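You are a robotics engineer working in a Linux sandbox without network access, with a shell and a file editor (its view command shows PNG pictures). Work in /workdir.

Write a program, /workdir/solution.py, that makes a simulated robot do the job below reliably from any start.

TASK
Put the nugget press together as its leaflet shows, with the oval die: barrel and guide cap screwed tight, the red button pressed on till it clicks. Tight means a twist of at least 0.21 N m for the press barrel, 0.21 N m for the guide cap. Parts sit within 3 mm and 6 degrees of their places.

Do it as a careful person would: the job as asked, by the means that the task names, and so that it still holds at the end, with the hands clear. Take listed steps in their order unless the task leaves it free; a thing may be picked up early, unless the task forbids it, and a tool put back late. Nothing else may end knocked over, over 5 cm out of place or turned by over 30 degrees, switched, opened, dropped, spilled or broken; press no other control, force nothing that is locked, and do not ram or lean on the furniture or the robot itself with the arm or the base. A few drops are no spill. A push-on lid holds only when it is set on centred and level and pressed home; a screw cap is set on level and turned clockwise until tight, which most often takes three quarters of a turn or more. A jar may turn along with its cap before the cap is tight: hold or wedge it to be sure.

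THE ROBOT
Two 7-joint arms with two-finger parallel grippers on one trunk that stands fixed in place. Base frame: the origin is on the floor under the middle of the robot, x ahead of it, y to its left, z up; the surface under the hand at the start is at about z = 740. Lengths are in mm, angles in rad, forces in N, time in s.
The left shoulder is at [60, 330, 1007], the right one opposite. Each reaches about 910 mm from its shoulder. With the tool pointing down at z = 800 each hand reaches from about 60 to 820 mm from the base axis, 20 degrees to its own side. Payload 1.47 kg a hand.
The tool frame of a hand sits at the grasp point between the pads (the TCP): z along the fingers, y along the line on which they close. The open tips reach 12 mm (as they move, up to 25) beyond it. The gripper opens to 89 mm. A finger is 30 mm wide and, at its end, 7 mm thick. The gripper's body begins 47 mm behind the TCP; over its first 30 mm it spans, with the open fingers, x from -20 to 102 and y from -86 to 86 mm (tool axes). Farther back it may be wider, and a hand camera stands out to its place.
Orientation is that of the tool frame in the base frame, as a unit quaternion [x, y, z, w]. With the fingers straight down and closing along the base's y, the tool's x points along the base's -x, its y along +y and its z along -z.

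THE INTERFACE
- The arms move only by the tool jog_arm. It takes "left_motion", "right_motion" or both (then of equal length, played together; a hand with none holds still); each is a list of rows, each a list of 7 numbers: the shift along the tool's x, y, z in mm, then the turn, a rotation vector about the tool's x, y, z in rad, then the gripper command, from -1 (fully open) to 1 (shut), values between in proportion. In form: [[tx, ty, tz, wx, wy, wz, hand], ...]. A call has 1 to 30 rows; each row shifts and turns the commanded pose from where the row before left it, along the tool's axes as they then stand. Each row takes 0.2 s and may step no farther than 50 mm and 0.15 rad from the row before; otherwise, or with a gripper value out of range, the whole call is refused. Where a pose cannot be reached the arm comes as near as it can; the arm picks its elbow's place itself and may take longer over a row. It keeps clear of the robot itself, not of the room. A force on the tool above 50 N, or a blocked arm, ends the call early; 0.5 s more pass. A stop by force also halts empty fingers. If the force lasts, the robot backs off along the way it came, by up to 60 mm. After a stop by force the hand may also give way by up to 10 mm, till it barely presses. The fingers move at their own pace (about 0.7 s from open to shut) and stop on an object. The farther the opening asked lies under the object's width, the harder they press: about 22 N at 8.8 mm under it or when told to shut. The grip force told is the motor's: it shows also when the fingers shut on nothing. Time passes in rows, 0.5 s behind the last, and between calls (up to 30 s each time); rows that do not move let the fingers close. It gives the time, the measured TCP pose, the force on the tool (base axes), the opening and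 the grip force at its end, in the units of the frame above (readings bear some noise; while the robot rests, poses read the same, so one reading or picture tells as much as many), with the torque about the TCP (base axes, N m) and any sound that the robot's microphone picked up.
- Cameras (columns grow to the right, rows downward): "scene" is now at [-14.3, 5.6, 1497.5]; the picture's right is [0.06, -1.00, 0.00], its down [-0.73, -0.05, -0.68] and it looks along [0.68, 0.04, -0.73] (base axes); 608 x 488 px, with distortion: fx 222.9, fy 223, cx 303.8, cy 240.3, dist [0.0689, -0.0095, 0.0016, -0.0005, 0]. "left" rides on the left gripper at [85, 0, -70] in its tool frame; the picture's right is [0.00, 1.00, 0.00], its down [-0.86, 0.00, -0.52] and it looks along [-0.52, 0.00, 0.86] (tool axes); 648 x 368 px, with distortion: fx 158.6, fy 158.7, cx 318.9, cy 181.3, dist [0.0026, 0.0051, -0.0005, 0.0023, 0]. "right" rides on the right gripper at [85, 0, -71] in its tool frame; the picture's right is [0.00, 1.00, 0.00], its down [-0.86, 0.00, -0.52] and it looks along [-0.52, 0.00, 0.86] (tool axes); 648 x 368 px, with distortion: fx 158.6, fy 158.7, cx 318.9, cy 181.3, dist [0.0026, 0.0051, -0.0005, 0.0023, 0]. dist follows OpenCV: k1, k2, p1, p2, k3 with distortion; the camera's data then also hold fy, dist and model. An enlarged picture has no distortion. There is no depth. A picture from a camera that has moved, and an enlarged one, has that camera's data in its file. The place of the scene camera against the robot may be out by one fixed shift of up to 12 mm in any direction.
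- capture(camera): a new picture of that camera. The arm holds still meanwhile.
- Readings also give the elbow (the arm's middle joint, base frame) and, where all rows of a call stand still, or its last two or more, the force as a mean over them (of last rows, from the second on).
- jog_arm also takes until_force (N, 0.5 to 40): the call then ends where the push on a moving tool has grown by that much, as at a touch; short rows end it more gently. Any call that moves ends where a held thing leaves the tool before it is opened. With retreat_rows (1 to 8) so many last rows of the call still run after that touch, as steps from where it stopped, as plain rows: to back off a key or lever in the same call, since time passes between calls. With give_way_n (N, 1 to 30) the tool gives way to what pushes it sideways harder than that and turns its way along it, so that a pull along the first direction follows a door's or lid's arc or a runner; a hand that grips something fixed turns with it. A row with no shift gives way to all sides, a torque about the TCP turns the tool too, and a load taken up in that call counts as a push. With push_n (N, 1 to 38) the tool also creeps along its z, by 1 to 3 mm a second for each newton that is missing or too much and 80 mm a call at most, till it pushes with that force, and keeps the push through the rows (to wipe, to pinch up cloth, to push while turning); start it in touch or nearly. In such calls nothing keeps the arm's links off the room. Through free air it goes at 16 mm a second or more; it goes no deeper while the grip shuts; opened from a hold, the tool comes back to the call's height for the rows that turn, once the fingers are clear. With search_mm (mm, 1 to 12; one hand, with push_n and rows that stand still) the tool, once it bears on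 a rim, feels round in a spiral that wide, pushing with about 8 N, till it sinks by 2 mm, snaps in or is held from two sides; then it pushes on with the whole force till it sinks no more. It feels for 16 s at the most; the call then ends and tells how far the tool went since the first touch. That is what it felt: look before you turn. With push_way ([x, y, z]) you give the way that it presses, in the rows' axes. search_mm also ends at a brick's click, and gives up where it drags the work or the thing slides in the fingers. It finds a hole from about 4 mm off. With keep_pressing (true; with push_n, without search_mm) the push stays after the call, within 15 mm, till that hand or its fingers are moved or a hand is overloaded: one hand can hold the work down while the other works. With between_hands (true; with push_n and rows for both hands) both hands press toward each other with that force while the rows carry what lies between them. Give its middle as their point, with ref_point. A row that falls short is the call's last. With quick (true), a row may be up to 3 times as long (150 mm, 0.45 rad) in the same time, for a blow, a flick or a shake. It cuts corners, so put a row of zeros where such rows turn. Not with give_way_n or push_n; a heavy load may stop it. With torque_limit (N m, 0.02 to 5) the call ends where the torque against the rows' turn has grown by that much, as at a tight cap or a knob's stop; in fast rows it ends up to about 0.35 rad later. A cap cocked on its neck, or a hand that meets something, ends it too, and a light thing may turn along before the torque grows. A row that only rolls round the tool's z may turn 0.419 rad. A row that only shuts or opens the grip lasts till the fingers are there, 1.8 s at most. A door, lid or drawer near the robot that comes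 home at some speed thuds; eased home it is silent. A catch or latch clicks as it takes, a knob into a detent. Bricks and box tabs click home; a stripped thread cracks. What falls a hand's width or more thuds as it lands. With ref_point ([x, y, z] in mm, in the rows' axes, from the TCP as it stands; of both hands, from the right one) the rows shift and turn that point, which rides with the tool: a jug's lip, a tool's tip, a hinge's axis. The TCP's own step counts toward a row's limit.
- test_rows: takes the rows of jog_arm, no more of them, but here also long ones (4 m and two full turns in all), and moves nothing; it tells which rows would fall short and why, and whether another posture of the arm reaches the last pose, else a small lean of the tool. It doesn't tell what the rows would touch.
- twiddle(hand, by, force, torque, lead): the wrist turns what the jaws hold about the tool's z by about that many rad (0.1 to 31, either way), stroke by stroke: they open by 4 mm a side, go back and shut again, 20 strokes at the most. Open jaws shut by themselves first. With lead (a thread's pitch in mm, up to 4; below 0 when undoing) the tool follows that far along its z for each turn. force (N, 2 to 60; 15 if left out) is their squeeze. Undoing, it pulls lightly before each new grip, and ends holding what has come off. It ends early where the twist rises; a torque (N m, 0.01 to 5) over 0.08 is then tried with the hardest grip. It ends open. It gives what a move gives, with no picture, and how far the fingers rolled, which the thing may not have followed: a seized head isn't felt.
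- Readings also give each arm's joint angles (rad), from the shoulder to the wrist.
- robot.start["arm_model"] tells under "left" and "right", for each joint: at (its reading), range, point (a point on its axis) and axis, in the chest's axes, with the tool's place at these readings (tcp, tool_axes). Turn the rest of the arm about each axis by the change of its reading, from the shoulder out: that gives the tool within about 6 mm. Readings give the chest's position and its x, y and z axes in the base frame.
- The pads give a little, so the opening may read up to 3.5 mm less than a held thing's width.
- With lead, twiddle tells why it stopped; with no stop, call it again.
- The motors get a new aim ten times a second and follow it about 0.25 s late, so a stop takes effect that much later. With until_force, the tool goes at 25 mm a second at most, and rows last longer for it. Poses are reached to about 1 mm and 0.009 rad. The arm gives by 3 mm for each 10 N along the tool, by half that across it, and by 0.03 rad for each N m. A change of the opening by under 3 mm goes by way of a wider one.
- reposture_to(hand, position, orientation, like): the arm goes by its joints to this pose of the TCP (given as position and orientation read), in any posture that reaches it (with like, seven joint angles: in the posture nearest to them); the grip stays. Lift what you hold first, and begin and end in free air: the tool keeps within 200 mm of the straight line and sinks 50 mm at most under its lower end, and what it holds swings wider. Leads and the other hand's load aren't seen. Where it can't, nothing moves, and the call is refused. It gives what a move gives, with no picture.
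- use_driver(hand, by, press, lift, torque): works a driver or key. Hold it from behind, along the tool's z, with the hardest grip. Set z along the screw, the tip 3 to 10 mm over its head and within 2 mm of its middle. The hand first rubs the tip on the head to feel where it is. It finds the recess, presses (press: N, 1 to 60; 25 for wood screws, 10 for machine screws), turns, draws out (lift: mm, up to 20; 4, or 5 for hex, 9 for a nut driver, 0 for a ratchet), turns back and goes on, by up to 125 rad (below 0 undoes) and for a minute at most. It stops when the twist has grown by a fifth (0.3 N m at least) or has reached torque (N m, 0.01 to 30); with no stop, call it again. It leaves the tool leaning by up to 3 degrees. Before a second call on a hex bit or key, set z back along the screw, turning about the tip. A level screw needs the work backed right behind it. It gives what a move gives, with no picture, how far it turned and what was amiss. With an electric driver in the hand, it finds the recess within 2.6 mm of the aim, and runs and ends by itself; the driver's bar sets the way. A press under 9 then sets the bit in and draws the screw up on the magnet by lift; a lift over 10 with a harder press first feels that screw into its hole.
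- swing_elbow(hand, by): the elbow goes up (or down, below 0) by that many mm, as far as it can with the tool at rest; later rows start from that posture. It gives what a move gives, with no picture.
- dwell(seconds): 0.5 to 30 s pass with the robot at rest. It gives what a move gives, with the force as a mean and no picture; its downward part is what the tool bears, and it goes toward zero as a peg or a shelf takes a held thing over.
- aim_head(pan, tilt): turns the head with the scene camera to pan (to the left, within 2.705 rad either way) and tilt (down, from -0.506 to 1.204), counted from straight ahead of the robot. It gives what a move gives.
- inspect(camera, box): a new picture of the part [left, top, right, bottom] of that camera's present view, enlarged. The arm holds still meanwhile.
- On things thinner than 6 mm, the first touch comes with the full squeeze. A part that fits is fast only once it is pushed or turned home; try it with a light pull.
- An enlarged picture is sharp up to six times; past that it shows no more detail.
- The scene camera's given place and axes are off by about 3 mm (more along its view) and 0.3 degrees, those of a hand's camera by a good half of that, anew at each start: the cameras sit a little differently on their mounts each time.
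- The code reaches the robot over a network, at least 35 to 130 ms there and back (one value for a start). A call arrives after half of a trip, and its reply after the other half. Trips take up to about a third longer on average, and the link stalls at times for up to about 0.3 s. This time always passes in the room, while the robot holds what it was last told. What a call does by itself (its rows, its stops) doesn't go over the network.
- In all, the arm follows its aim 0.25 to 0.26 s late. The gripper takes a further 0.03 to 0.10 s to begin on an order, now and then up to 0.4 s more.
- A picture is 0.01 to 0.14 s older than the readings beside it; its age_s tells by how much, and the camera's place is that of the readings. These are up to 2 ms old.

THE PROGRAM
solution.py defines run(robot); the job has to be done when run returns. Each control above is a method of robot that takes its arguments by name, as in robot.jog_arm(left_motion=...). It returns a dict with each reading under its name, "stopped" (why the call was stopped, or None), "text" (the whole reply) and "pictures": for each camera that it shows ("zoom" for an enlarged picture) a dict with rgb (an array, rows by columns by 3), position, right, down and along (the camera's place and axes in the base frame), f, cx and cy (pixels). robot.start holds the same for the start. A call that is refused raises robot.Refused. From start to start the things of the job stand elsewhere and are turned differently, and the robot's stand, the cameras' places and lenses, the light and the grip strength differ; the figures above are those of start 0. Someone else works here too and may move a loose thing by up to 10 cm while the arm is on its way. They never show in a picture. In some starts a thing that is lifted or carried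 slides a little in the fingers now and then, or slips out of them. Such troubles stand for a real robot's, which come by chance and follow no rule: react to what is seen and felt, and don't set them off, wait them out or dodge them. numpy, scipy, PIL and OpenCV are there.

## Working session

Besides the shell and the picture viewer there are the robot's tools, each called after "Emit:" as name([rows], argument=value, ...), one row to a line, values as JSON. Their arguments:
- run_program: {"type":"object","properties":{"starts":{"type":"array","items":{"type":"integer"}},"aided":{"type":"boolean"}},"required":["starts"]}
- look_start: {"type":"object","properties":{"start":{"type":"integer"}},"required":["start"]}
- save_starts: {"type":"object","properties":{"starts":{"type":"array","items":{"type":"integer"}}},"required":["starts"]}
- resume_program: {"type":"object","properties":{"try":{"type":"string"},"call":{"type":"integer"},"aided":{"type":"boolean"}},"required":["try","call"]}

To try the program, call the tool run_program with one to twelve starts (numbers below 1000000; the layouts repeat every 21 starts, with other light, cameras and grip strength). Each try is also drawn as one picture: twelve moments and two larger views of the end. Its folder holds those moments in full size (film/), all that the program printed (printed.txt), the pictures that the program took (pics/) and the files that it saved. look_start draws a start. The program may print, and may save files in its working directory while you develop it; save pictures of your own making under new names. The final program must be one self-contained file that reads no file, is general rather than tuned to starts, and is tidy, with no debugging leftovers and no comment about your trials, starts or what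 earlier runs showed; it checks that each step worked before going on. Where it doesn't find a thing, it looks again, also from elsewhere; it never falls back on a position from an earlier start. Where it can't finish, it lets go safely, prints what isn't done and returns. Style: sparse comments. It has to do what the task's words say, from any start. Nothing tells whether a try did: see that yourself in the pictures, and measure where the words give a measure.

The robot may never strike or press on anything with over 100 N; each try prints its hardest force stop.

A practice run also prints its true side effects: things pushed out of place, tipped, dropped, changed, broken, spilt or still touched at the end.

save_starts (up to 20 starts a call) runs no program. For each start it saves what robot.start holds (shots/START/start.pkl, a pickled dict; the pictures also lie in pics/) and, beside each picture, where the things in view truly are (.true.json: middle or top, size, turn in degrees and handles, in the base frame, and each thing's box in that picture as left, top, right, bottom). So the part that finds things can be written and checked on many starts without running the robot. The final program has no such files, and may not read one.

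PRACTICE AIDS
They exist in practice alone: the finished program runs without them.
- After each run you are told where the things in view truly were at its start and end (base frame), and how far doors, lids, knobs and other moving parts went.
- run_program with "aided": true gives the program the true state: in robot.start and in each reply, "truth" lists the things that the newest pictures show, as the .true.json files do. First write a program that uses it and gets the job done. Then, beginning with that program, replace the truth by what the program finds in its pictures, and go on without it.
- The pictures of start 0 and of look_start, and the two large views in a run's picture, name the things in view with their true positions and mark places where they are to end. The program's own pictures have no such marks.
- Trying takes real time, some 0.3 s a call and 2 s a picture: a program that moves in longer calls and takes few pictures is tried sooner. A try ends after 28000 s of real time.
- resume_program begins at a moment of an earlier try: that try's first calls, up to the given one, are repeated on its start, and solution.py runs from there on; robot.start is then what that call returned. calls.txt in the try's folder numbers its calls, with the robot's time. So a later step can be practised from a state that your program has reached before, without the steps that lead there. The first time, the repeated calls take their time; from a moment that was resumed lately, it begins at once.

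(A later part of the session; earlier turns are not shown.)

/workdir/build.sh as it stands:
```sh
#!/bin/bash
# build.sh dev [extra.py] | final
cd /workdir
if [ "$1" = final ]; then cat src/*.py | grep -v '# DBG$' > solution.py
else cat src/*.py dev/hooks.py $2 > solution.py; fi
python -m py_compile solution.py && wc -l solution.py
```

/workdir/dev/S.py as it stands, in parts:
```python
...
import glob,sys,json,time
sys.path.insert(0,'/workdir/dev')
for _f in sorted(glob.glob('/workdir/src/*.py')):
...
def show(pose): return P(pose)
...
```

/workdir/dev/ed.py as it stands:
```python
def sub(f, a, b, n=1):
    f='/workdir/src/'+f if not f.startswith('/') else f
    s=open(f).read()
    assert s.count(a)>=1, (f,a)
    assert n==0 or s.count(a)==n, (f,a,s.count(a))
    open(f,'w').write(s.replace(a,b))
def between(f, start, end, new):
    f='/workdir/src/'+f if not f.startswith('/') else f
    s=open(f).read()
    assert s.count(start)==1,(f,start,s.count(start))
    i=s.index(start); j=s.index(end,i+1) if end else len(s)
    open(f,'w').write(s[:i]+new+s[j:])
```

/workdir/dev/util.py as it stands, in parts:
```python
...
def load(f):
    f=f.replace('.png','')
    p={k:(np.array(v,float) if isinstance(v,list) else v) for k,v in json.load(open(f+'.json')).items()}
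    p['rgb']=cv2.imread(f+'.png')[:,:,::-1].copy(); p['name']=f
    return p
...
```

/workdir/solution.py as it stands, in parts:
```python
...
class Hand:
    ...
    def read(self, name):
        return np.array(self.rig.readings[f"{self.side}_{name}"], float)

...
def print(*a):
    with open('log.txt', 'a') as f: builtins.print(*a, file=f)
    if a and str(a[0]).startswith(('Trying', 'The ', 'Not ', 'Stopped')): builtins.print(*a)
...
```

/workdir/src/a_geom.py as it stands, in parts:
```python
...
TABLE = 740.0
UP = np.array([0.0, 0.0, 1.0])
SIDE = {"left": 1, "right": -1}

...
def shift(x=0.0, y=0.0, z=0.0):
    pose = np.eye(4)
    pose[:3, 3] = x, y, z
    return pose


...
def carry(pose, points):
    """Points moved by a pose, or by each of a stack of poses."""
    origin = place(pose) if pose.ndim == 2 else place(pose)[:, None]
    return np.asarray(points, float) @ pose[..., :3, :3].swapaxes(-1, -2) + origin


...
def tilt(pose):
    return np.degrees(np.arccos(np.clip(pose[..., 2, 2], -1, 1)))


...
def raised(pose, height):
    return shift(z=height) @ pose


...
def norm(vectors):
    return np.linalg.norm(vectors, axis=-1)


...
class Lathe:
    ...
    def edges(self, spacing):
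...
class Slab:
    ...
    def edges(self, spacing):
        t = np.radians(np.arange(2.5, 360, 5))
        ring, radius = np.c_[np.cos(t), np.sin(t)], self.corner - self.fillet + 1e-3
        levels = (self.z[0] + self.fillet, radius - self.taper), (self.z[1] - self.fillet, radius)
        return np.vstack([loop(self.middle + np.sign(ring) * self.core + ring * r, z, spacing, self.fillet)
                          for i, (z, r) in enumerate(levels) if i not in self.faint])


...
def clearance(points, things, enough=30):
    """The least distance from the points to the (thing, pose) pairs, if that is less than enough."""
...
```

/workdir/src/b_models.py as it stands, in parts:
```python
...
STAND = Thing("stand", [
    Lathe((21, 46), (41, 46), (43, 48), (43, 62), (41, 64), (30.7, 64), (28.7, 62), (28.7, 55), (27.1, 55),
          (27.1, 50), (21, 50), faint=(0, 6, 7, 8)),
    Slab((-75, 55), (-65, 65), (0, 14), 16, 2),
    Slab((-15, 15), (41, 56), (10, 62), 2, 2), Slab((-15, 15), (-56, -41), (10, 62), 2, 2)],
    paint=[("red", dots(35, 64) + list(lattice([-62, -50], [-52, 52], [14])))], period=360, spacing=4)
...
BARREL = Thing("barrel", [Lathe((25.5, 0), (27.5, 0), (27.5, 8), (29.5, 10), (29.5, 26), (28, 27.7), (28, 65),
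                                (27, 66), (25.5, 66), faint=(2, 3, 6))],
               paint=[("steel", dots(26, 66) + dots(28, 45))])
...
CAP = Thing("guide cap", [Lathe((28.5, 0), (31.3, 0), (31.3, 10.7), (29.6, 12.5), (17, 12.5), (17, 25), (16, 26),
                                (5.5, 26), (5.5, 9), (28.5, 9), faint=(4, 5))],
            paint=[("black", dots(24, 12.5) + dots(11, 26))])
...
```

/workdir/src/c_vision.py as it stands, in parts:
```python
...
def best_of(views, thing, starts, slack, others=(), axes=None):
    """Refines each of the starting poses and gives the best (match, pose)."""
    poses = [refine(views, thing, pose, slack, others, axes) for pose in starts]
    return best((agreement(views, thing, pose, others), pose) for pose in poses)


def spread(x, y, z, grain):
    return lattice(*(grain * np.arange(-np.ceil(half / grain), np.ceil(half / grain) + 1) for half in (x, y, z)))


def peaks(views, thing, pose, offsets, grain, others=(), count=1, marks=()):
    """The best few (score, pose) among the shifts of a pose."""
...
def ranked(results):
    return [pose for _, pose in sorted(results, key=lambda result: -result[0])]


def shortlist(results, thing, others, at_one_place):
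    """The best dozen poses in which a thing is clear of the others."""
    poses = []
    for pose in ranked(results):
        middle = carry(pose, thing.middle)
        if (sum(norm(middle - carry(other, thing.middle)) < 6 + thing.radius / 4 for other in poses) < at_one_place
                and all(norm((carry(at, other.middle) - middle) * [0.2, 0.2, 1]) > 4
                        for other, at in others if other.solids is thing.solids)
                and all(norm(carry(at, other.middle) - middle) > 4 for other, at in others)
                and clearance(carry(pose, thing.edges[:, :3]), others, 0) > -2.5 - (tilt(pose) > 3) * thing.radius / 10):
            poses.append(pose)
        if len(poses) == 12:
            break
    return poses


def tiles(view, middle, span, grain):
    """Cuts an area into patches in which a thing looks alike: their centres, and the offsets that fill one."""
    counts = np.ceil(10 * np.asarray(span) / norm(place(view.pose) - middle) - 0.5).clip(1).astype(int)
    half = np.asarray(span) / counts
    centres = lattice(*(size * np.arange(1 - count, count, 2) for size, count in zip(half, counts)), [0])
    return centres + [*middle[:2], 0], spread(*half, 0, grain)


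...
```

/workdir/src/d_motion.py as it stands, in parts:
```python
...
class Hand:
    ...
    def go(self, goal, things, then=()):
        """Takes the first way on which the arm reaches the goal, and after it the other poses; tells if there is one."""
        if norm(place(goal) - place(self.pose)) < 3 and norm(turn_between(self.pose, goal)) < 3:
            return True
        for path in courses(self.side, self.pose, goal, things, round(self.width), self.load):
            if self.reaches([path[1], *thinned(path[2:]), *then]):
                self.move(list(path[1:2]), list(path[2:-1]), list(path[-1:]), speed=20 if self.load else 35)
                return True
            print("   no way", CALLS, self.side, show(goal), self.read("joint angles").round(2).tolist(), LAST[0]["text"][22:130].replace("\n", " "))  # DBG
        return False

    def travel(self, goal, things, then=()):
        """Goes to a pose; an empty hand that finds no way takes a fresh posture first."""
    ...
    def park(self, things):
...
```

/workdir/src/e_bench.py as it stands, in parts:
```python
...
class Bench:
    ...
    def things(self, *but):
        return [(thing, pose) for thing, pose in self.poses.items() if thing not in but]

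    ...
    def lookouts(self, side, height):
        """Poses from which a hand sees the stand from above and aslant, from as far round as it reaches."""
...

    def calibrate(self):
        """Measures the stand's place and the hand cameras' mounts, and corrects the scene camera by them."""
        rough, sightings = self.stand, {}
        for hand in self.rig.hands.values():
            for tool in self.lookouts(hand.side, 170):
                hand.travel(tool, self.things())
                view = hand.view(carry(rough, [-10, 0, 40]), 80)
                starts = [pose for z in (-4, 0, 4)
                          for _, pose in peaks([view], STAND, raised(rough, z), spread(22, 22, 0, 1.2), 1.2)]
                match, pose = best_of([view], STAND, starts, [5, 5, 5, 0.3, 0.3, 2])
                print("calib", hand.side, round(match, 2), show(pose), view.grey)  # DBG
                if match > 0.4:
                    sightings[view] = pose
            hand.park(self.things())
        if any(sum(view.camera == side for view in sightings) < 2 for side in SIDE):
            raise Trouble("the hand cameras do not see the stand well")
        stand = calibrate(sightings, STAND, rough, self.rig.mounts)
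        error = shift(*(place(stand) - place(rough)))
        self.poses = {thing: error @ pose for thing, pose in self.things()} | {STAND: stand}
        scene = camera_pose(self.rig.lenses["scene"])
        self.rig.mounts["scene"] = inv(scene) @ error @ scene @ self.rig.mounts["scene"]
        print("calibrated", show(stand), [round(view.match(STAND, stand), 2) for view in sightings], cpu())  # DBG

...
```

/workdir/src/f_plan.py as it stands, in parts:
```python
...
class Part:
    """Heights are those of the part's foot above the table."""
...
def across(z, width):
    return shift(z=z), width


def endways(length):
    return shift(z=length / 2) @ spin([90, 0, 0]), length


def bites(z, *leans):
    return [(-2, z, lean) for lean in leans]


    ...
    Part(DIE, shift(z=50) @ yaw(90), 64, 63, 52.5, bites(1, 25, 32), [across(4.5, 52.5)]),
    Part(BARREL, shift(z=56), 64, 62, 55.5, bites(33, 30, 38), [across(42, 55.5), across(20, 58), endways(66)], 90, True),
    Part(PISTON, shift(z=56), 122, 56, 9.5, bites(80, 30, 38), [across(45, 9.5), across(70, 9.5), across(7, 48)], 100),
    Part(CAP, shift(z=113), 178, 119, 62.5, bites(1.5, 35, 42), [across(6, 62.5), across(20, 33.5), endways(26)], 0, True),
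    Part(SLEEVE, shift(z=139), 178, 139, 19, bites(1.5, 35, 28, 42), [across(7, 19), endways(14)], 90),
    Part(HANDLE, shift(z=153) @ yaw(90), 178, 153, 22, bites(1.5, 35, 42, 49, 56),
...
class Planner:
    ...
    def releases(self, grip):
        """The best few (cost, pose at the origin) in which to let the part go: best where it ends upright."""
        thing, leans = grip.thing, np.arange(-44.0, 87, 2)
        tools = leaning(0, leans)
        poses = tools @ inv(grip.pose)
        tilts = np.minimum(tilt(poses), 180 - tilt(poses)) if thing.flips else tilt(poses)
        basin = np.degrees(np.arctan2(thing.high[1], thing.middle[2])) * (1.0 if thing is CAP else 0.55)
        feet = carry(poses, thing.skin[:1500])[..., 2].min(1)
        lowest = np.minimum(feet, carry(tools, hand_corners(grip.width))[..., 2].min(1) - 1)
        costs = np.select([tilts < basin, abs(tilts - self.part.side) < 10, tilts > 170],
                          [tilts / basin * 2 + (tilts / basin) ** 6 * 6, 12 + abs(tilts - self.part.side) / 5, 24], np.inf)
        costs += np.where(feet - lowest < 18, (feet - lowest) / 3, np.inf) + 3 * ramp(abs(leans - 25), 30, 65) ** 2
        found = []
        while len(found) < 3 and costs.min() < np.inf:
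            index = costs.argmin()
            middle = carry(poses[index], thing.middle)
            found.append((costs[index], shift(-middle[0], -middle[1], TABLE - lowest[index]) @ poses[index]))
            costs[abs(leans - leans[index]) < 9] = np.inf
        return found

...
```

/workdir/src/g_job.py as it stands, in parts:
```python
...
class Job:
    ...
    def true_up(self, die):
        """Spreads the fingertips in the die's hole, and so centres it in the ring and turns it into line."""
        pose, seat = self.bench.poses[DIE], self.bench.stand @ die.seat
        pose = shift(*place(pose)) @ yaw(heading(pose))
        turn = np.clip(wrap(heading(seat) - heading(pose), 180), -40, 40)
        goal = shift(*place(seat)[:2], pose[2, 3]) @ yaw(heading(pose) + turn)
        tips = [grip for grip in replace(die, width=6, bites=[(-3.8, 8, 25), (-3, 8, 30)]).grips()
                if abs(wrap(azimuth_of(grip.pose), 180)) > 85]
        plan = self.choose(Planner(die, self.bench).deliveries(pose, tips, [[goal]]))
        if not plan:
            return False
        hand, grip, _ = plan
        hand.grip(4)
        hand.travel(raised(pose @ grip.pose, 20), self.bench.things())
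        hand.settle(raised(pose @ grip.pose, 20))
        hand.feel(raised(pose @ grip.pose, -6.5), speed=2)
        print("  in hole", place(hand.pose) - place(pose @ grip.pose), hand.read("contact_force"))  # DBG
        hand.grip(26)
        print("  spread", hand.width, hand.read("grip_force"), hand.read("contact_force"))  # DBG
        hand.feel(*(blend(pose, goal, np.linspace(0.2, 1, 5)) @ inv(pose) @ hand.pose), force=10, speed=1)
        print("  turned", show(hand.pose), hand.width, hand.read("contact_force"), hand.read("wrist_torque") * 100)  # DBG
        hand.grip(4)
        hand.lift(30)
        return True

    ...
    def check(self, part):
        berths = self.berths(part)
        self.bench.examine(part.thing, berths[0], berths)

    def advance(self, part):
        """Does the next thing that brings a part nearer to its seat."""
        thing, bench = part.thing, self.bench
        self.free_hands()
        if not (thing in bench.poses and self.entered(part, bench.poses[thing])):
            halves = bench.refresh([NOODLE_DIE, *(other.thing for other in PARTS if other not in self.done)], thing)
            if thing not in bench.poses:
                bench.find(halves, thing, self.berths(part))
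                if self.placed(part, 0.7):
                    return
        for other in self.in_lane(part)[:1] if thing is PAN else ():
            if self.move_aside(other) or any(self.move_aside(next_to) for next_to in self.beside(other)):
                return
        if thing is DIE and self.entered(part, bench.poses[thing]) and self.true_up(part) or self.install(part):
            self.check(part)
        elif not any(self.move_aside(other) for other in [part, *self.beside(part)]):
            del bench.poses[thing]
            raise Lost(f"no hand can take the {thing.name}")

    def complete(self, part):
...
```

```bash
cd /workdir; grep -v "no way\|lowered\|^survey\|  options\|  track\|at grip\|  width" runs/028_start16/log.txt | cut -c1-135 | awk '!/twist/ || (n++ < 22)' | sed -n 1,125p
```

```text
   drops [('piston', 0.9), ('button', 0.9)]
oval die [207] cpu 0 428.2
  plan oval die right 6 az/lean [(14, 25), (0, 25)] [723.1 -69.7 790.7  90.    0. ] cpu 1
  in hole [ 0.2 -0.3 -6.8] [ 0.5  0.4 -0.6]
  spread 25.9 0.0 [ 0.3 -0.5  0.3]
  turned [722.5 -69.8 821.6  -0.3 154.9] 25.9 [ 1.3  0.9 -1. ] [ -1. -10.  -2.]
  examine oval die 0.73 [722.4 -70.  790.   92.8   1.9] [232] cpu 2
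      true oval die [722.0, -70.0, 793.0] -86.0 0 [790.0, 796.0]
barrel [232] cpu 2 466.8
  plan barrel right 55.5 az/lean [(50, 30), (50, 30)] [723.1 -69.7 802.  -70.    0. ] cpu 4
      true press barrel [673.0, 50.0, 773.0] -79.0 0 [740.0, 806.0]
      true press barrel [673.0, 50.0, 773.0] -79.0 0 [740.0, 806.0]
   #260 STOP stopped in row 13 (right hand): the held thing left the tool; the commanded pose is now the measured one
TROUBLE [260] [('right', array([702.7, -16.5, 878.2,  49. , 150. ]), 0.0)]
Trying again: the barrel slipped from the fingers.
barrel [260] cpu 4 507.0
  standing 0.67 [679.4  31.4 740.   -0.    0. ] cpu 7
  examine barrel 0.75 [680.7  30.5 740.7  -0.    0.2] [278] cpu 9
      true press barrel [681.0, 31.0, 773.0] -76.0 0 [740.0, 806.0]
  plan barrel left 55.5 az/lean [(-10, 38), (0, 38)] [723.1 -69.7 802.  -60.    0. ] cpu 10
      true press barrel [681.0, 31.0, 773.0] -76.0 0 [740.0, 806.0]
      true press barrel [681.0, 31.0, 773.0] -76.0 0 [740.0, 806.0]
  held 0.63 [721.6 -70.2 820.    9.9   0.7] was [722.4 -70.1 820.1   9.8   0.2]
      true press barrel [722.0, -70.0, 852.0] -66.0 0 [819.0, 885.0]
  twist 69 None [-1.6 -0.2  1.5] [  6. -18.   0.] 55.9
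  twist 69 None [-0.5 -0.3  0.3] [-5. -4. -3.] 55.8
  twist 70 None [ 2.7 -0.8 -0.7] [  4. -25.   5.] 55.9
   FAULT tight
  twist 22 None [-0.3  0.2 -1.2] [-3.  6.  2.] 55.6
   FAULT tight
  tight after 231
  examine barrel 0.63 [722.7 -69.1 800.7  -2.7   0.4] [347] cpu 18
      true press barrel [723.0, -70.0, 833.0] 64.0 0 [800.0, 866.0]
barrel [347] cpu 18 649.9
  plan barrel right 55.5 az/lean [(37, 30), (37, 30)] [723.1 -69.7 802.  -72.7   0. ] cpu 18
  twist -70 None [ 4.7 -0.7 -0.2] [ -4. -18.   1.] 55.2
  twist -70 None [ 3.3  1.4 -0.6] [  3. -17.  -6.] 54.9
  twist -69 None [ 0.3 -0.1  2.7] [-22.  -4.  -4.] 55.2
  twist -70 None [-2.9  1.4  2.7] [-3.  1. -3.] 55.2
  twist -70 None [-1.4  1.2  0.1] [ 5. 11. -1.] 55.5
  twist -70 None [-0.9  2.4  0.3] [5. 3. 1.] 55.9
  twist -70 None [0.  0.2 1.6] [ 1. -2.  0.] 55.9
  twist -70 None [0.5 0.4 0.1] [-6. -2.  0.] 56.1
  twist -70 None [-2.   1.   0.8] [-1.  1. -1.] 55.8
  twist -70 None [0.1 0.5 3.5] [ 4. 12.  4.] 55.7
  twist -70 None [ 0.4  0.5 -1.2] [0. 3. 0.] 55.2
  held 0.38 [723.1 -69.8 820.1  -2.8   0.3] was [723.1 -69.8 820.8  -2.8   0.3]
      true press barrel [723.0, -69.0, 850.0] 113.0 1 [816.0, 883.0]
  slid? 0.62 [724.  -69.  818.1  -2.9   0.7]
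  twist 69 None [2.1 1.5 1.7] [ 24. -10.  -5.] 54.6
  twist 70 None [4.  3.5 0.4] [0. 3. 6.] 55.3
  twist 70 None [-0.2 -3.3  0.3] [-2. -2.  5.] 55.1
  twist 70 None [ 1.9 -1.9  0.4] [0. 1. 3.] 55.6
  twist 71 None [ 2.3 -0.7  0. ] [ 4. -3.  3.] 55.6
  twist 70 None [ 3.6  0.5 -0.9] [2. 1. 6.] 56.1
  twist 70 None [-1.1 -2.8  0.6] [ 9. -6.  5.] 56.2
  tight after 726
  examine barrel 0.71 [723.4 -70.2 796.7  -0.    0.4] [531] cpu 21
      true press barrel [723.0, -70.0, 829.0] 113.0 0 [796.0, 862.0]
piston [531] cpu 21 1017.9
  plan piston left 9.5 az/lean [(-30, 30), (-30, 30)] [723.1 -69.7 796.   -0.    0. ] cpu 22
      true press piston [713.0, 128.0, 801.0] -98.0 0 [740.0, 862.0]
      true press piston [713.0, 128.0, 801.0] -98.0 0 [740.0, 862.0]
   DROP piston [722.7 -63.2 878.   -0.    0. ]
TROUBLE [562] [('left', array([722.6, -68.9, 987.5, -30.1, 149.8]), 8.9)]
Trying again: the piston slipped from the fingers (test).
piston [562] cpu 23 1061.4
  set down [684.3  60.6 757.8  -0.2   0.5] [ 0.1 -1.   0.4]
  examine piston 0.75 [673.4  66.5 740.4   1.4   0.1] [580] cpu 25
      true press piston [673.0, 66.0, 801.0] -103.0 0 [740.0, 862.0]
  plan piston right 9.5 az/lean [(31, 30), (30, 30)] [723.1 -69.7 796.   -0.    0. ] cpu 26
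      true press piston [673.0, 66.0, 801.0] -103.0 0 [740.0, 862.0]
      true press piston [673.0, 66.0, 801.0] -103.0 0 [740.0, 862.0]
  held 0.45 [724.5 -70.  878.5  -0.    0.2] was [724.5 -69.5 878.2  -0.    0.2]
      true press piston [724.0, -70.0, 939.0] -105.0 0 [878.0, 1000.0]
  slid? 0.55 [724.5 -70.  878.5  -0.    0.2]
  examine piston 0.61 [722.5 -69.4 796.6  -0.    0.2] [632] cpu 27
      true press piston [723.0, -69.0, 857.0] -105.0 0 [796.0, 918.0]
guide cap [632] cpu 27 1162.8
  plan guide cap right 62.5 az/lean [(30, 35), (50, 35)] [723.1 -69.7 859.  -50.    0. ] cpu 29
      true guide cap [581.0, -173.0, 753.0] -101.0 0 [740.0, 766.0]
      true guide cap [581.0, -173.0, 753.0] -101.0 0 [740.0, 766.0]
  held 0.65 [724.4 -71.9 934.1  20.1   0.3] was [724.3 -72.  934.4  20.    0.1]
      true guide cap [725.0, -72.0, 947.0] -81.0 1 [934.0, 961.0]
  tight after 724
  examine guide cap 0.77 [723.  -69.9 853.5  -0.    0.3] [746] cpu 30
      true guide cap [723.0, -70.0, 866.0] -81.0 0 [853.0, 879.0]
sleeve [746] cpu 30 1374.7
  plan sleeve right 19 az/lean [(20, 35), (20, 35)] [723.1 -69.7 879.   -0.    0. ] cpu 32
      true portion sleeve [574.0, -91.0, 747.0] 32.0 0 [740.0, 754.0]
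      true portion sleeve [574.0, -91.0, 747.0] 32.0 0 [740.0, 754.0]
  held 0.86 [723.8 -70.  934.9   0.    0.3] was [723.6 -70.  935.1   0.    0. ]
      true portion sleeve [724.0, -70.0, 942.0] 32.0 0 [935.0, 949.0]
  examine sleeve 0.84 [723.4 -70.1 880.2  -0.    0.3] [790] cpu 33
      true portion sleeve [724.0, -70.0, 886.0] 31.0 0 [879.0, 893.0]
handle [790] cpu 33 1436.1
   FAULT handle
  removals 26 15 [0.5, 0.8, 1.0, 1.2, 1.5] cpu 34
  plan handle right 22 az/lean [(-3, 35), (0, 34)] [ 702.9 -239.7  740.9    0.     1. ] cpu 34
      true press handle [711.0, -282.0, 747.0] -3.0 0 [740.0, 754.0]
      true press handle [711.0, -282.0, 747.0] -3.0 0 [740.0, 754.0]
  set down [ 703.5 -240.   740.7    0.1    0.9] [0.  0.2 0.4]
  examine handle 0.7 [ 703.2 -239.9  739.5    0.3    0.8] [834] cpu 36
      true press handle [703.0, -240.0, 747.0] 0.0 0 [740.0, 754.0]
handle [834] cpu 36 1497.4
  plan handle right 22 az/lean [(0, 42), (90, 42)] [723.1 -69.7 893.   90.    0. ] cpu 37
      true press handle [703.0, -240.0, 747.0] 0.0 0 [740.0, 754.0]
      true press handle [703.0, -240.0, 747.0] 0.0 0 [740.0, 754.0]
  held 0.68 [723.1 -70.4 933.7  89.5   0.1] was [723.2 -70.5 933.7  89.5   0.1]
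      true press handle [723.0, -70.0, 941.0] 90.0 1 [934.0, 948.0]
  examine handle 0.67 [723.  -69.8 893.1  90.2   1. ] [881] cpu 38
      true press handle [723.0, -70.0, 900.0] 90.0 0 [893.0, 907.0]
button [881] cpu 38 1561.3
  plan button right 21 az/lean [(20, 35), (60, 35)] [723.1 -69.7 908.   40.    0. ] cpu 39
      true handle button [623.0, -281.0, 748.0] 88.0 0 [740.0, 756.0]
      true handle button [623.0, -281.0, 748.0] 88.0 0 [740.0, 756.0]
   DROP button [710.7 -83.9 933.8  36.8   0. ]
TROUBLE [913] [('right', array([721.4, -73.4, 965.1,  60. , 144.6]), 0.0)]
Trying again: the button slipped from the fingers (test).
button [913] cpu 40 1606.0
  standing 0.35 [ 620.6 -350.   740.    -0.     0. ] cpu 41
  suspects [(0.61, [626.0, -356.0, 756.0, 65.0, 135.0]), (0.52, [629.0, -357.0, 753.0, 110.0, 138.0]), (0.51, [625.0, -355.0, 758.0, 54
      true handle button [625.0, -349.0, 750.0] 106.0 136 [735.0, 765.0]
  examine button 0.72 [ 628.2 -353.4  755.6   65.2  135.8] [931] cpu 44
      true handle button [625.0, -349.0, 750.0] 106.0 136 [735.0, 765.0]
```

```bash
cd /workdir && grep -v "no way\|lowered\|^survey\|  options\|  track\|at grip\|  width\|twist" runs/028_start16/log.txt | cut -c1-135 | sed -n '/examine button 0.72/,$p' | head -50; sed -i 's/hand.grip(26)/hand.grip(30)/' src/g_job.py
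```

```text
  examine button 0.72 [ 628.2 -353.4  755.6   65.2  135.8] [931] cpu 44
      true handle button [625.0, -349.0, 750.0] 106.0 136 [735.0, 765.0]
  removals 63 15 [15.8, 15.9, 15.9, 16.0, 16.0] cpu 45
  plan button right 21 az/lean [(-53, 56), (0, 10)] [ 640.7 -289.7  750.5  -16.2   90. ] cpu 45
      true handle button [625.0, -349.0, 750.0] 106.0 136 [735.0, 765.0]
      true handle button [625.0, -349.0, 750.0] 106.0 136 [735.0, 765.0]
  set down [ 641.1 -289.4  750.3 -166.8   89.8] [-0.1  0.4  0.3]
  examine button 0.79 [ 641.1 -289.3  750.6   -6.9   90.5] [966] cpu 47
      true handle button [633.0, -289.0, 750.0] 90.0 90 [737.0, 763.0]
button [966] cpu 47 1685.3
  removals 692 15 [4.0, 4.1, 5.0, 5.1, 6.1] cpu 50
  plan button right 21 az/lean [(0, 60), (0, -12)] [ 645.4 -289.7  743.2 -180.    18. ] cpu 50
      true handle button [633.0, -289.0, 750.0] 90.0 90 [737.0, 763.0]
      true handle button [633.0, -289.0, 750.0] 90.0 90 [737.0, 763.0]
  set down [ 645.  -289.1  743.5 -179.9   18.1] [-0.7 -0.4  0.8]
  examine button 0.84 [ 645.3 -289.2  739.9  173.     0.3] [1011] cpu 52
      true handle button [646.0, -289.0, 748.0] 17.0 0 [740.0, 756.0]
button [1011] cpu 52 1751.8
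  plan button right 21 az/lean [(23, 35), (40, 35)] [ 723.1  -69.7  908.  -170.     0. ] cpu 53
      true handle button [646.0, -289.0, 748.0] 17.0 0 [740.0, 756.0]
      true handle button [646.0, -289.0, 748.0] 17.0 0 [740.0, 756.0]
  held 0.82 [ 723.3  -69.8  933.4 -170.2    0.5] was [ 723.5  -69.5  933.6 -170.2    0.4]
      true handle button [723.0, -70.0, 942.0] 34.0 1 [934.0, 950.0]
   #1046 heard snap
  examine button 0.71 [723.5 -70.  907.5  -0.    2.2] [1057] cpu 54
      true handle button [723.0, -69.0, 916.0] 35.0 0 [908.0, 924.0]
  examine catch pan 0.63 [724.1 -70.  753.9  -0.3   0.6] [1065] cpu 55
      true catch pan [711.0, -70.0, 765.0] -90.0 0 [754.0, 777.0]
  examine handle 0.65 [723.1 -69.5 893.4  90.2   1.1] [1092] cpu 57
      true press handle [723.0, -70.0, 900.0] 90.0 0 [893.0, 907.0]
The press is put together.
```

View /workdir/runs/028_start16/film.png

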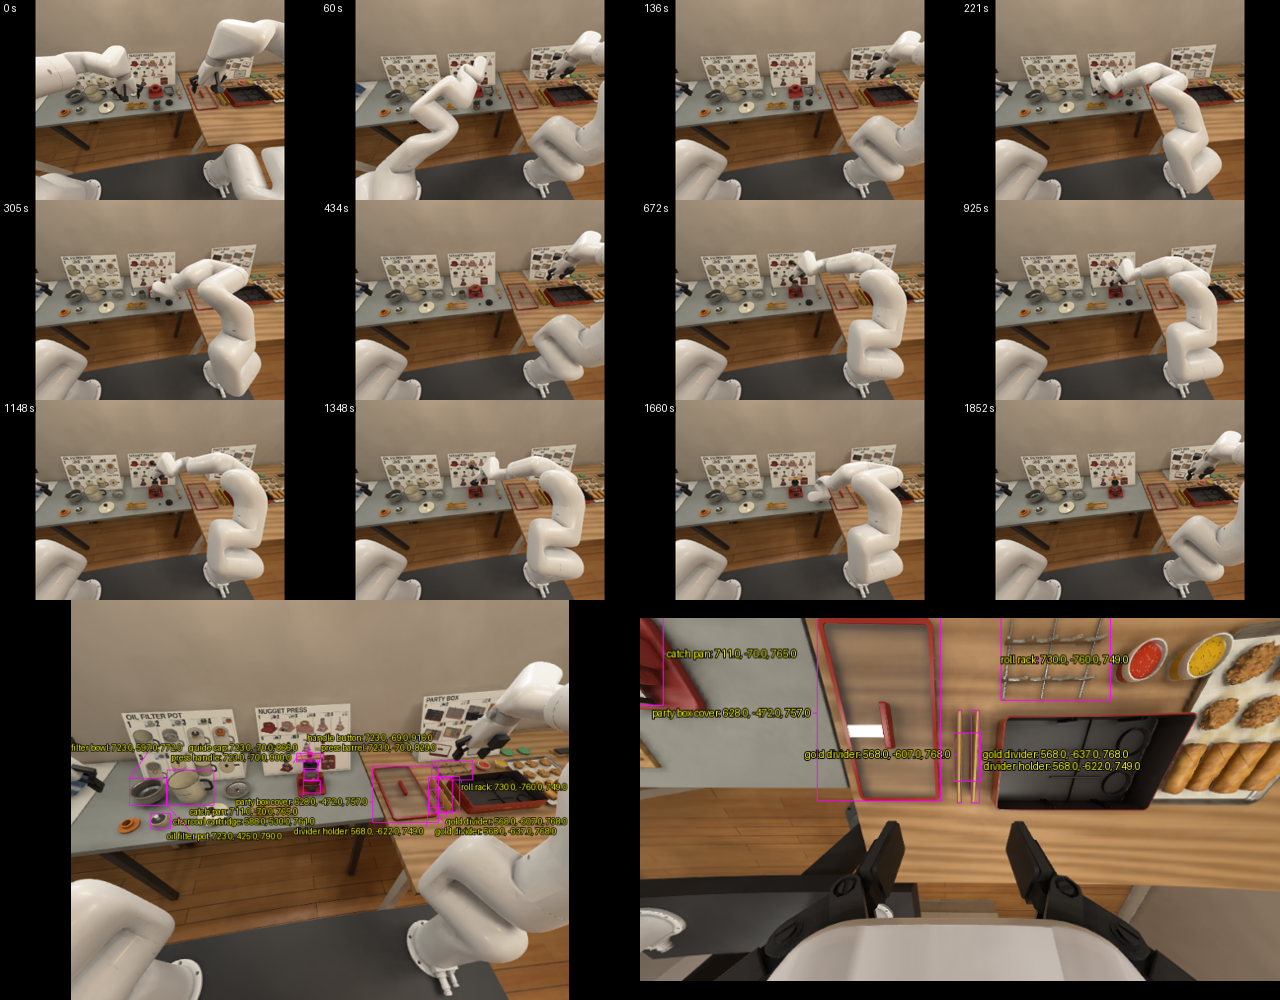

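```bash
cd /workdir && cat > dev/lint.py <<'E'
import ast,re,collections
src=open('/workdir/solution.py').read(); t=ast.parse(src)
for i,l in enumerate(src.split('\n'),1):
    if len(l)>120: print('long',i,len(l),l.strip()[:60])
    if l.rstrip()!=l: print('trail',i)
names=collections.Counter(re.findall(r'[A-Za-z_]\w*',src))
for n in ast.walk(t):
    if isinstance(n,(ast.FunctionDef,ast.ClassDef)) and names[n.name]<2 and not n.name.startswith('__'): print('unused def',n.name)
    if isinstance(n,ast.alias) and names[(n.asname or n.name).split('.')[0]]<2: print('unused import',n.name)
    if isinstance(n,ast.FunctionDef):
        st={x.id for x in ast.walk(n) if isinstance(x,ast.Name) and isinstance(x.ctx,ast.Store)}|{a.arg for a in n.args.args}
        ld={x.id for x in ast.walk(n) if isinstance(x,ast.Name) and isinstance(x.ctx,ast.Load)}
        u=st-ld-{'_','self'}
        if u: print('unused local',n.name,u)
for n in t.body:
    if isinstance(n,ast.Assign):
        for x in ast.walk(n):
            if isinstance(x,ast.Name) and isinstance(x.ctx,ast.Store) and names[x.id]<2: print('unused global',x.id)
import builtins
defined={x.id for x in ast.walk(t) if isinstance(x,ast.Name) and isinstance(x.ctx,ast.Store)}|{n.name for n in ast.walk(t) if isinstance(n,(ast.FunctionDef,ast.ClassDef))}|{(n.asname or n.name).split('.')[0] for n in ast.walk(t) if isinstance(n,ast.alias)}|{a.arg for a in ast.walk(t) if isinstance(a,ast.arg)}|{n.name for n in ast.walk(t) if isinstance(n,ast.ExceptHandler)}|set(dir(builtins))
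print('undefined',{x.id for x in ast.walk(t) if isinstance(x,ast.Name)}-defined)
E
./build.sh final; python dev/lint.py; grep -h "  width" runs/*/log.txt | awk '{print int($3)}' | sort -n | uniq -c | tr '\n' ';'; for r in runs/02[0478]_*; do echo -n "$(grep -m1 '  width' $r/log.txt | awk '{print $3}') "; done; echo; grep -h "slipped from\|not where\|shifted in\|missed\|met something\|does not go\|no hand\|nowhere\|fell short\|was stopped\|finds no way" runs/0{17,20,21,24,27,28}_*/printed.txt | grep -v "(test)" | sort | uniq -c
```

```text
1785 solution.py
long 633 121 and clearance(carry(pose, thing.edges[:, :3]), others, 0) > 
long 1001 121 """Takes the first way on which the arm reaches the goal, an
long 1296 122 Part(BARREL, shift(z=56), 64, 62, 55.5, bites(33, 30, 38), [
long 1298 123 Part(CAP, shift(z=113), 178, 119, 62.5, bites(1.5, 35, 42), 
long 1382 123 [tilts / basin * 2 + (tilts / basin) ** 6 * 6, 12 + abs(tilt
unused global UP
undefined set()
     16 20;     13 21;      6 22;      3 23;      9 24;      9 25;     34 26;     96 27;     50 28;27.0 20.4 21.5 27.9 28.1 27.7 27.7 20.8 25.1 27.6 27.8 28.2 28.1 
      1     raise Trouble(f"the {self.side} hand fell short")
      1 <run_path>.Trouble: the right hand fell short
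      1 TROUBLE [404] the right hand fell short [('left', array([ 399.9,  480. , 1000.2,  -15.1,  160. ]), 40.9), ('right', array([ 686.2, -122.8,  964.9,   65.6,  137.8]), 22.2)]
      1 TROUBLE [416] no hand can take the handle [('left', array([627.3, 185.2, 938.1, -30.1, 135.4]), 40.5), ('right', array([ 399.9, -480.2, 1000.2,   15.1,  159.8]), 89.0)]
      1 TROUBLE [487] the left hand was stopped: stopped in row 30 (left hand): the force on the tool passed its limit at 50 N (the readings are from after the stop); the commanded pose is now the measured one [('left', array([794.8, -47.9, 865.8, -39.9, 148. ]), 42.9), ('right', array([ 400.3, -479.8, 1000.2,   14.8,  159.8]), 88.9)]
      1 TROUBLE [495] the left hand was stopped: stopped in row 30 (left hand): the arm was blocked (hand on something outside); the commanded pose is now the measured one [('left', array([795.1, -46.9, 865.9, -39.8, 147.9]), 42.9), ('right', array([ 400.2, -479.9, 1000.1,   14.8,  159.8]), 88.9)]
      1 TROUBLE [503] the left hand was stopped: stopped in row 30 (left hand): the force on the tool passed its limit at 50 N (the readings are from after the stop); the commanded pose is now the measured one [('left', array([795.2, -46.5, 865.4, -40.5, 148.2]), 42.9), ('right', array([ 400.2, -479.9, 1000.1,   14.8,  159.8]), 88.9)]
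      2 Trying again: no hand can take the handle.
      1 Trying again: the barrel is not where it was.
      2 Trying again: the barrel slipped from the fingers.
      2 Trying again: the button is not where it was.
      1 Trying again: the guide cap is not where it was.
      2 Trying again: the handle slipped from the fingers.
     13 Trying again: the right hand fell short.
      4 Trying again: the right hand finds no way.
```

```bash
cd /workdir && cat > dev/moved.py <<'E'
# when did things move (truth in the views' log)?
import pickle,glob,sys,numpy as np
for r in sorted(x for a in sys.argv[1:] for x in glob.glob(f'/workdir/runs/{a}*')):
    L=pickle.load(open(r+'/log.pkl','rb')); last={}; out=[]
    for e in L:
        for t in e['truth'] or []:
            c=np.array(t['centre'])
            if t['name'] in last:
                n0,c0,y0,t0=last[t['name']]
                if c[2]<812 and c0[2]<812 and abs(c[2]-c0[2])<5 and np.linalg.norm(c-c0)>2.5: out.append(f"{t['name']} #{n0}-{e['n']} {c0[:2].astype(int).tolist()}->{c[:2].astype(int).tolist()}")
            last[t['name']]=(e['n'],c,t['yaw'],t['tilt'])
    print(r.split('/')[-1],'; '.join(out))
E
python dev/moved.py 027_start16 028 024 020 | cut -c1-420; sed -n 14,62p runs/027_start16/log.txt | grep -v "no way\|^survey\|  options\|calib" | cut -c1-140
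```

```text
020_start1 gold divider #4-4 [568, -607]->[568, -637]; gold divider #4-6 [568, -637]->[568, -607]; gold divider #6-6 [568, -607]->[568, -637]; gold divider #6-8 [568, -637]->[568, -607]; gold divider #8-8 [568, -607]->[568, -637]; gold divider #8-11 [568, -637]->[568, -607]; gold divider #11-11 [568, -607]->[568, -637]; gold divider #11-14 [568, -637]->[568, -607]; gold divider #14-14 [568, -607]->[568, -637]; gold d
020_start10 gold divider #4-4 [568, -507]->[568, -537]; gold divider #4-6 [568, -537]->[568, -507]; gold divider #6-6 [568, -507]->[568, -537]; gold divider #6-8 [568, -537]->[568, -507]; gold divider #8-8 [568, -507]->[568, -537]; gold divider #8-11 [568, -537]->[568, -507]; gold divider #11-11 [568, -507]->[568, -537]; gold divider #11-14 [568, -537]->[568, -507]; gold divider #14-14 [568, -507]->[568, -537]; gold 
020_start11 gold divider #4-4 [568, -507]->[568, -537]; gold divider #4-6 [568, -537]->[568, -507]; gold divider #6-6 [568, -507]->[568, -537]; gold divider #6-8 [568, -537]->[568, -507]; gold divider #8-8 [568, -507]->[568, -537]; gold divider #8-11 [568, -537]->[568, -507]; gold divider #11-11 [568, -507]->[568, -537]; gold divider #11-14 [568, -537]->[568, -507]; gold divider #14-14 [568, -507]->[568, -537]; gold 
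020_start4 gold divider #4-4 [568, -607]->[568, -637]; gold divider #4-6 [568, -637]->[568, -607]; gold divider #6-6 [568, -607]->[568, -637]; gold divider #6-8 [568, -637]->[568, -607]; gold divider #8-8 [568, -607]->[568, -637]; gold divider #8-11 [568, -637]->[568, -607]; gold divider #11-11 [568, -607]->[568, -637]; gold divider #11-14 [568, -637]->[568, -607]; gold divider #14-14 [568, -607]->[568, -637]; gold d
020_start5 gold divider #4-4 [568, -437]->[568, -407]; gold divider #4-6 [568, -407]->[568, -437]; gold divider #6-6 [568, -437]->[568, -407]; gold divider #6-8 [568, -407]->[568, -437]; gold divider #8-8 [568, -437]->[568, -407]; gold divider #8-11 [568, -407]->[568, -437]; gold divider #11-11 [568, -437]->[568, -407]; gold divider #11-14 [568, -407]->[568, -437]; gold divider #14-14 [568, -437]->[568, -407]; gold d
020_start8 gold divider #4-4 [568, -607]->[568, -637]; gold divider #4-6 [568, -637]->[568, -607]; gold divider #6-6 [568, -607]->[568, -637]; gold divider #6-8 [568, -637]->[568, -607]; gold divider #8-8 [568, -607]->[568, -637]; gold divider #8-11 [568, -637]->[568, -607]; gold divider #11-11 [568, -607]->[568, -637]; gold divider #11-14 [568, -637]->[568, -607]; gold divider #14-14 [568, -607]->[568, -637]; gold d
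024_start12 gold divider #4-4 [568, -587]->[568, -557]; gold divider #4-6 [568, -557]->[568, -587]; gold divider #6-6 [568, -587]->[568, -557]; gold divider #6-8 [568, -557]->[568, -587]; gold divider #8-8 [568, -587]->[568, -557]; gold divider #8-12 [568, -557]->[568, -587]; gold divider #12-12 [568, -587]->[568, -557]; gold divider #12-16 [568, -557]->[568, -587]; gold divider #16-16 [568, -587]->[568, -557]; gold 
024_start13 gold divider #4-4 [568, -537]->[568, -507]; gold divider #4-6 [568, -507]->[568, -537]; gold divider #6-6 [568, -537]->[568, -507]; gold divider #6-8 [568, -507]->[568, -537]; gold divider #8-8 [568, -537]->[568, -507]; gold divider #8-12 [568, -507]->[568, -537]; gold divider #12-12 [568, -537]->[568, -507]; gold divider #12-16 [568, -507]->[568, -537]; gold divider #16-16 [568, -537]->[568, -507]; gold 
024_start14 gold divider #4-4 [568, -607]->[568, -637]; gold divider #4-6 [568, -637]->[568, -607]; gold divider #6-6 [568, -607]->[568, -637]; gold divider #6-8 [568, -637]->[568, -607]; gold divider #8-8 [568, -607]->[568, -637]; gold divider #8-12 [568, -637]->[568, -607]; gold divider #12-12 [568, -607]->[568, -637]; gold divider #12-16 [568, -637]->[568, -607]; gold divider #16-16 [568, -607]->[568, -637]; gold 
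024_start15 gold divider #4-4 [568, -537]->[568, -507]; gold divider #4-6 [568, -507]->[568, -537]; gold divider #6-6 [568, -537]->[568, -507]; gold divider #6-8 [568, -507]->[568, -537]; gold divider #8-8 [568, -537]->[568, -507]; gold divider #8-12 [568, -507]->[568, -537]; gold divider #12-12 [568, -537]->[568, -507]; gold divider #12-16 [568, -507]->[568, -537]; gold divider #16-16 [568, -537]->[568, -507]; gold 
027_start16 gold divider #4-4 [568, -607]->[568, -637]; gold divider #4-6 [568, -637]->[568, -607]; gold divider #6-6 [568, -607]->[568, -637]; gold divider #6-8 [568, -637]->[568, -607]; gold divider #8-8 [568, -607]->[568, -637]; gold divider #8-12 [568, -637]->[568, -607]; gold divider #12-12 [568, -607]->[568, -637]; gold divider #12-16 [568, -637]->[568, -607]; gold divider #16-16 [568, -607]->[568, -637]; gold 
028_start16 gold divider #237-237 [568, -607]->[568, -637]; gold divider #237-239 [568, -637]->[568, -607]; gold divider #239-239 [568, -607]->[568, -637]; press barrel #250-267 [673, 50]->[681, 31]; gold divider #239-267 [568, -637]->[568, -607]; gold divider #267-267 [568, -607]->[568, -637]; gold divider #267-269 [568, -637]->[568, -607]; gold divider #269-269 [568, -607]->[568, -637]; gold divider #269-288 [568, 
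catch pan [46] cpu 51 109.9
  removals 2923 15 [2.3, 2.4, 2.4, 2.5, 2.5] cpu 74
  plan barrel right 55.5 az/lean [(40, 30), (0, 30)] [673.2  50.3 740.  -40.    0. ] cpu 74
  track barrel 0.07 [536.5 -61.7 740.   -0.    0. ]
      true press barrel [543.0, -92.0, 773.0] -79.0 0 [740.0, 806.0]
TROUBLE [57] [('right', array([536.5, -62. , 851.3,  40.4, 150.2]), 78.1)]
Trying again: the barrel is not where it was.
catch pan [57] cpu 78 144.4
  removals 2878 15 [2.5, 2.6, 2.6, 2.6, 2.7] cpu 113
  plan barrel right 55.5 az/lean [(30, 30), (30, 30)] [673.2  50.3 740.    0.    0. ] cpu 114
  track barrel 0.75 [543.  -91.5 740.    0.    0. ]
      true press barrel [543.0, -92.0, 773.0] -79.0 0 [740.0, 806.0]
  track barrel 0.67 [542.9 -91.6 740.    0.    0. ]
      true press barrel [543.0, -92.0, 773.0] -79.0 0 [740.0, 806.0]
  at grip [ 0.3  0.5 -0.1] [ 0.2 -0.1  0.2]
  width 56.0 27.8 [-0.3 -0.6  0. ]
  lowered [672.6  49.9 740.1   0.2   0.4] [-0.7  0.  -2.8]
  set down [672.6  49.9 740.1   0.2   0.4] [-0.7  0.  -2.8]
  examine barrel 0.76 [673.1  49.6 740.3   0.2   0.3] [98] cpu 126
      true press barrel [673.0, 50.0, 773.0] -79.0 0 [740.0, 806.0]
catch pan [98] cpu 126 239.3
  plan catch pan right 28 az/lean [(4, 30), (0, 30)] [723.6 -69.7 754.   -0.    0. ] cpu 132
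  track catch pan 0.73 [ 719.2 -198.7  740.     4.     0. ]
      true catch pan [706.0, -199.0, 751.0] -86.0 0 [740.0, 763.0]
  track catch pan 0.67 [ 719.2 -198.8  740.     4.1    0. ]
      true catch pan [706.0, -199.0, 751.0] -86.0 0 [740.0, 763.0]
  at grip [ 0.1  0.3 -0. ] [-0.2  0.4 -0.7]
  width 28.1 27.6 [ 0.4 -0.2  0.6]
  held 0.75 [623.3 -70.  761.    0.2   0.2] was [623.3 -70.1 760.7   0.2   0.2]
      true catch pan [610.0, -70.0, 773.0] -90.0 0 [761.0, 784.0]
  slid [695.  -69.5 759.7  -0.1   0.4] [ 1.  -0.9  2.3]
  held 0.33 [624.  -69.3 758.6  -0.2   1.9] was [623.8 -69.1 759.1  -0.1   0.1]
      true catch pan [610.0, -69.0, 765.0] -90.0 0 [754.0, 777.0]
  slid? 0.82 [623.  -69.4 754.4  -0.5   0.2]
  slid [723.  -69.3 756.1  -0.    0.2] [-0.6 -0.4 -0.4]
  lowered [724.3 -69.2 754.6  -0.    0.1] [-1.  -0.1 -0.2]
  examine catch pan 0.61 [724.  -69.7 753.3  -0.2   0.6] [156] cpu 140
```

```bash
cd /workdir && sed -i "s/            c=np.array(t\['centre'\])/            c=np.array(t['centre'])\n            if 'divider' in t['name']: continue/" dev/moved.py && python dev/moved.py 027_start16 028 024 020 | cut -c1-330
```

```text
020_start1 guide cap #275-280 [555, -185]->[643, -226]; press handle #456-476 [571, -277]->[554, -60]; press handle #498-516 [554, -60]->[544, -79]; press handle #818-834 [544, -79]->[611, -63]
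020_start10 
020_start11 press barrel #53-69 [575, 36]->[694, 170]
020_start4 press barrel #50-65 [552, -83]->[672, 151]; press handle #502-518 [777, -307]->[764, -225]
020_start5 handle button #455-461 [597, 102]->[523, 130]
020_start8 guide cap #51-69 [567, -88]->[554, -250]; press piston #167-179 [734, 143]->[747, 167]; press barrel #167-179 [742, 61]->[698, 135]; press barrel #211-228 [698, 135]->[683, 115]; press handle #522-531 [720, -308]->[735, -260]
024_start12 guide cap #64-79 [586, -101]->[584, -99]; catch pan #106-119 [624, -120]->[610, -20]
024_start13 oval die #117-132 [597, 153]->[608, 137]; guide cap #378-397 [684, -189]->[683, -133]
024_start14 press barrel #63-80 [582, -80]->[614, -289]; catch pan #105-125 [719, -212]->[733, -209]; press barrel #246-264 [614, -289]->[666, -267]; portion sleeve #579-598 [636, -220]->[695, -171]; portion sleeve #626-647 [695, -171]->[686, -200]
024_start15 guide cap #62-76 [571, -2]->[563, -99]; portion sleeve #415-436 [643, -154]->[605, -188]; guide cap #415-436 [563, -99]->[655, -190]; guide cap #461-478 [655, -190]->[614, -121]; handle button #710-718 [549, -199]->[641, -182]
027_start16 press barrel #50-57 [539, -61]->[543, -92]; press barrel #76-94 [543, -92]->[673, 50]; portion sleeve #129-138 [605, -92]->[595, -92]; catch pan #138-152 [610, -69]->[711, -69]
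028_start16 press barrel #250-267 [673, 50]->[681, 31]; press piston #552-576 [713, 128]->[673, 66]; press handle #808-830 [711, -282]->[703, -240]; handle button #899-920 [623, -281]->[625, -349]; handle button #948-962 [625, -349]->[633, -289]; handle button #986-1007 [633, -289]->[646, -289]
```

```bash
cd /workdir && python - <<'E'
import sys; sys.path.insert(0,'/workdir/dev')
from ed import *
sub('a_geom.py','UP = np.array([0.0, 0.0, 1.0])\n','')
between('c_vision.py','def shortlist(','def tiles(','''def vacant(thing, pose, others):
    """Whether a thing would be clear of the others, and not be mistaken for one of them."""
    for other, at in others:
        apart = carry(at, other.middle) - carry(pose, thing.middle)
        if norm(apart * [0.2, 0.2, 1] if other.solids is thing.solids else apart) < 4:
            return False
    return clearance(carry(pose, thing.edges[:, :3]), others, 0) > -2.5 - (tilt(pose) > 3) * thing.radius / 10


def shortlist(results, thing, others, at_one_place):
    """The best dozen poses that are vacant."""
    poses = []
    for pose in ranked(results):
        gaps = [norm(carry(pose, thing.middle) - carry(other, thing.middle)) for other in poses]
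        if sum(gap < 6 + thing.radius / 4 for gap in gaps) < at_one_place and vacant(thing, pose, others):
            poses.append(pose)
        if len(poses) == 12:
            break
    return poses


''')
sub('d_motion.py','"""Takes the first way on which the arm reaches the goal, and after it the other poses; tells if there is one."""','"""Takes the first way on which the arm reaches the goal and then the other poses; tells if there is one."""')
sub('f_plan.py','''    Part(BARREL, shift(z=56), 64, 62, 55.5, bites(33, 30, 38), [across(42, 55.5), across(20, 58), endways(66)], 90, True),
''','''    Part(BARREL, shift(z=56), 64, 62, 55.5, bites(33, 30, 38),
         [across(42, 55.5), across(20, 58), endways(66)], 90, screwed=True),
''')
sub('f_plan.py','''    Part(CAP, shift(z=113), 178, 119, 62.5, bites(1.5, 35, 42), [across(6, 62.5), across(20, 33.5), endways(26)], 0, True),
''','''    Part(CAP, shift(z=113), 178, 119, 62.5, bites(1.5, 35, 42),
         [across(6, 62.5), across(20, 33.5), endways(26)], screwed=True),
''')
sub('f_plan.py','''        costs = np.select([tilts < basin, abs(tilts - self.part.side) < 10, tilts > 170],
                          [tilts / basin * 2 + (tilts / basin) ** 6 * 6, 12 + abs(tilts - self.part.side) / 5, 24], np.inf)
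''','''        tipping, off_side = tilts / basin, abs(tilts - self.part.side)
        costs = np.select([tipping < 1, off_side < 10, tilts > 170],
                          [2 * tipping + 6 * tipping ** 6, 12 + off_side / 5, 24], np.inf)
''')
between('e_bench.py','    def calibrate(self):','        if any(sum(view.camera','''    def sight_stand(self, hand, tool):
        hand.travel(tool, self.things())
        view = hand.view(carry(self.stand, [-10, 0, 40]), 80)
        starts = [pose for z in (-4, 0, 4)
                  for _, pose in peaks([view], STAND, raised(self.stand, z), spread(22, 22, 0, 1.2), 1.2)]
        match, pose = best_of([view], STAND, starts, [5, 5, 5, 0.3, 0.3, 2])
        print("calib", hand.side, round(match, 2), show(pose), view.grey)  # DBG
        return {view: pose} if match > 0.4 else {}

    def calibrate(self):
        """Measures the stand's place and the hand cameras' mounts, and corrects the scene camera by them."""
        rough, sightings = self.stand, {}
        for hand in self.rig.hands.values():
            for tool in self.lookouts(hand.side, 170):
                with suppress(Trouble):
                    sightings |= self.sight_stand(hand, tool)
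            hand.park(self.things())
''')
sub('g_job.py','''                self.check(part)
                self.complete(part)
''','''                with suppress(Trouble):
                    self.check(part)
                self.complete(part)
''')
E
./build.sh final; python dev/lint.py; ./build.sh dev
```

```text
1796 solution.py
undefined set()
1867 solution.py
```

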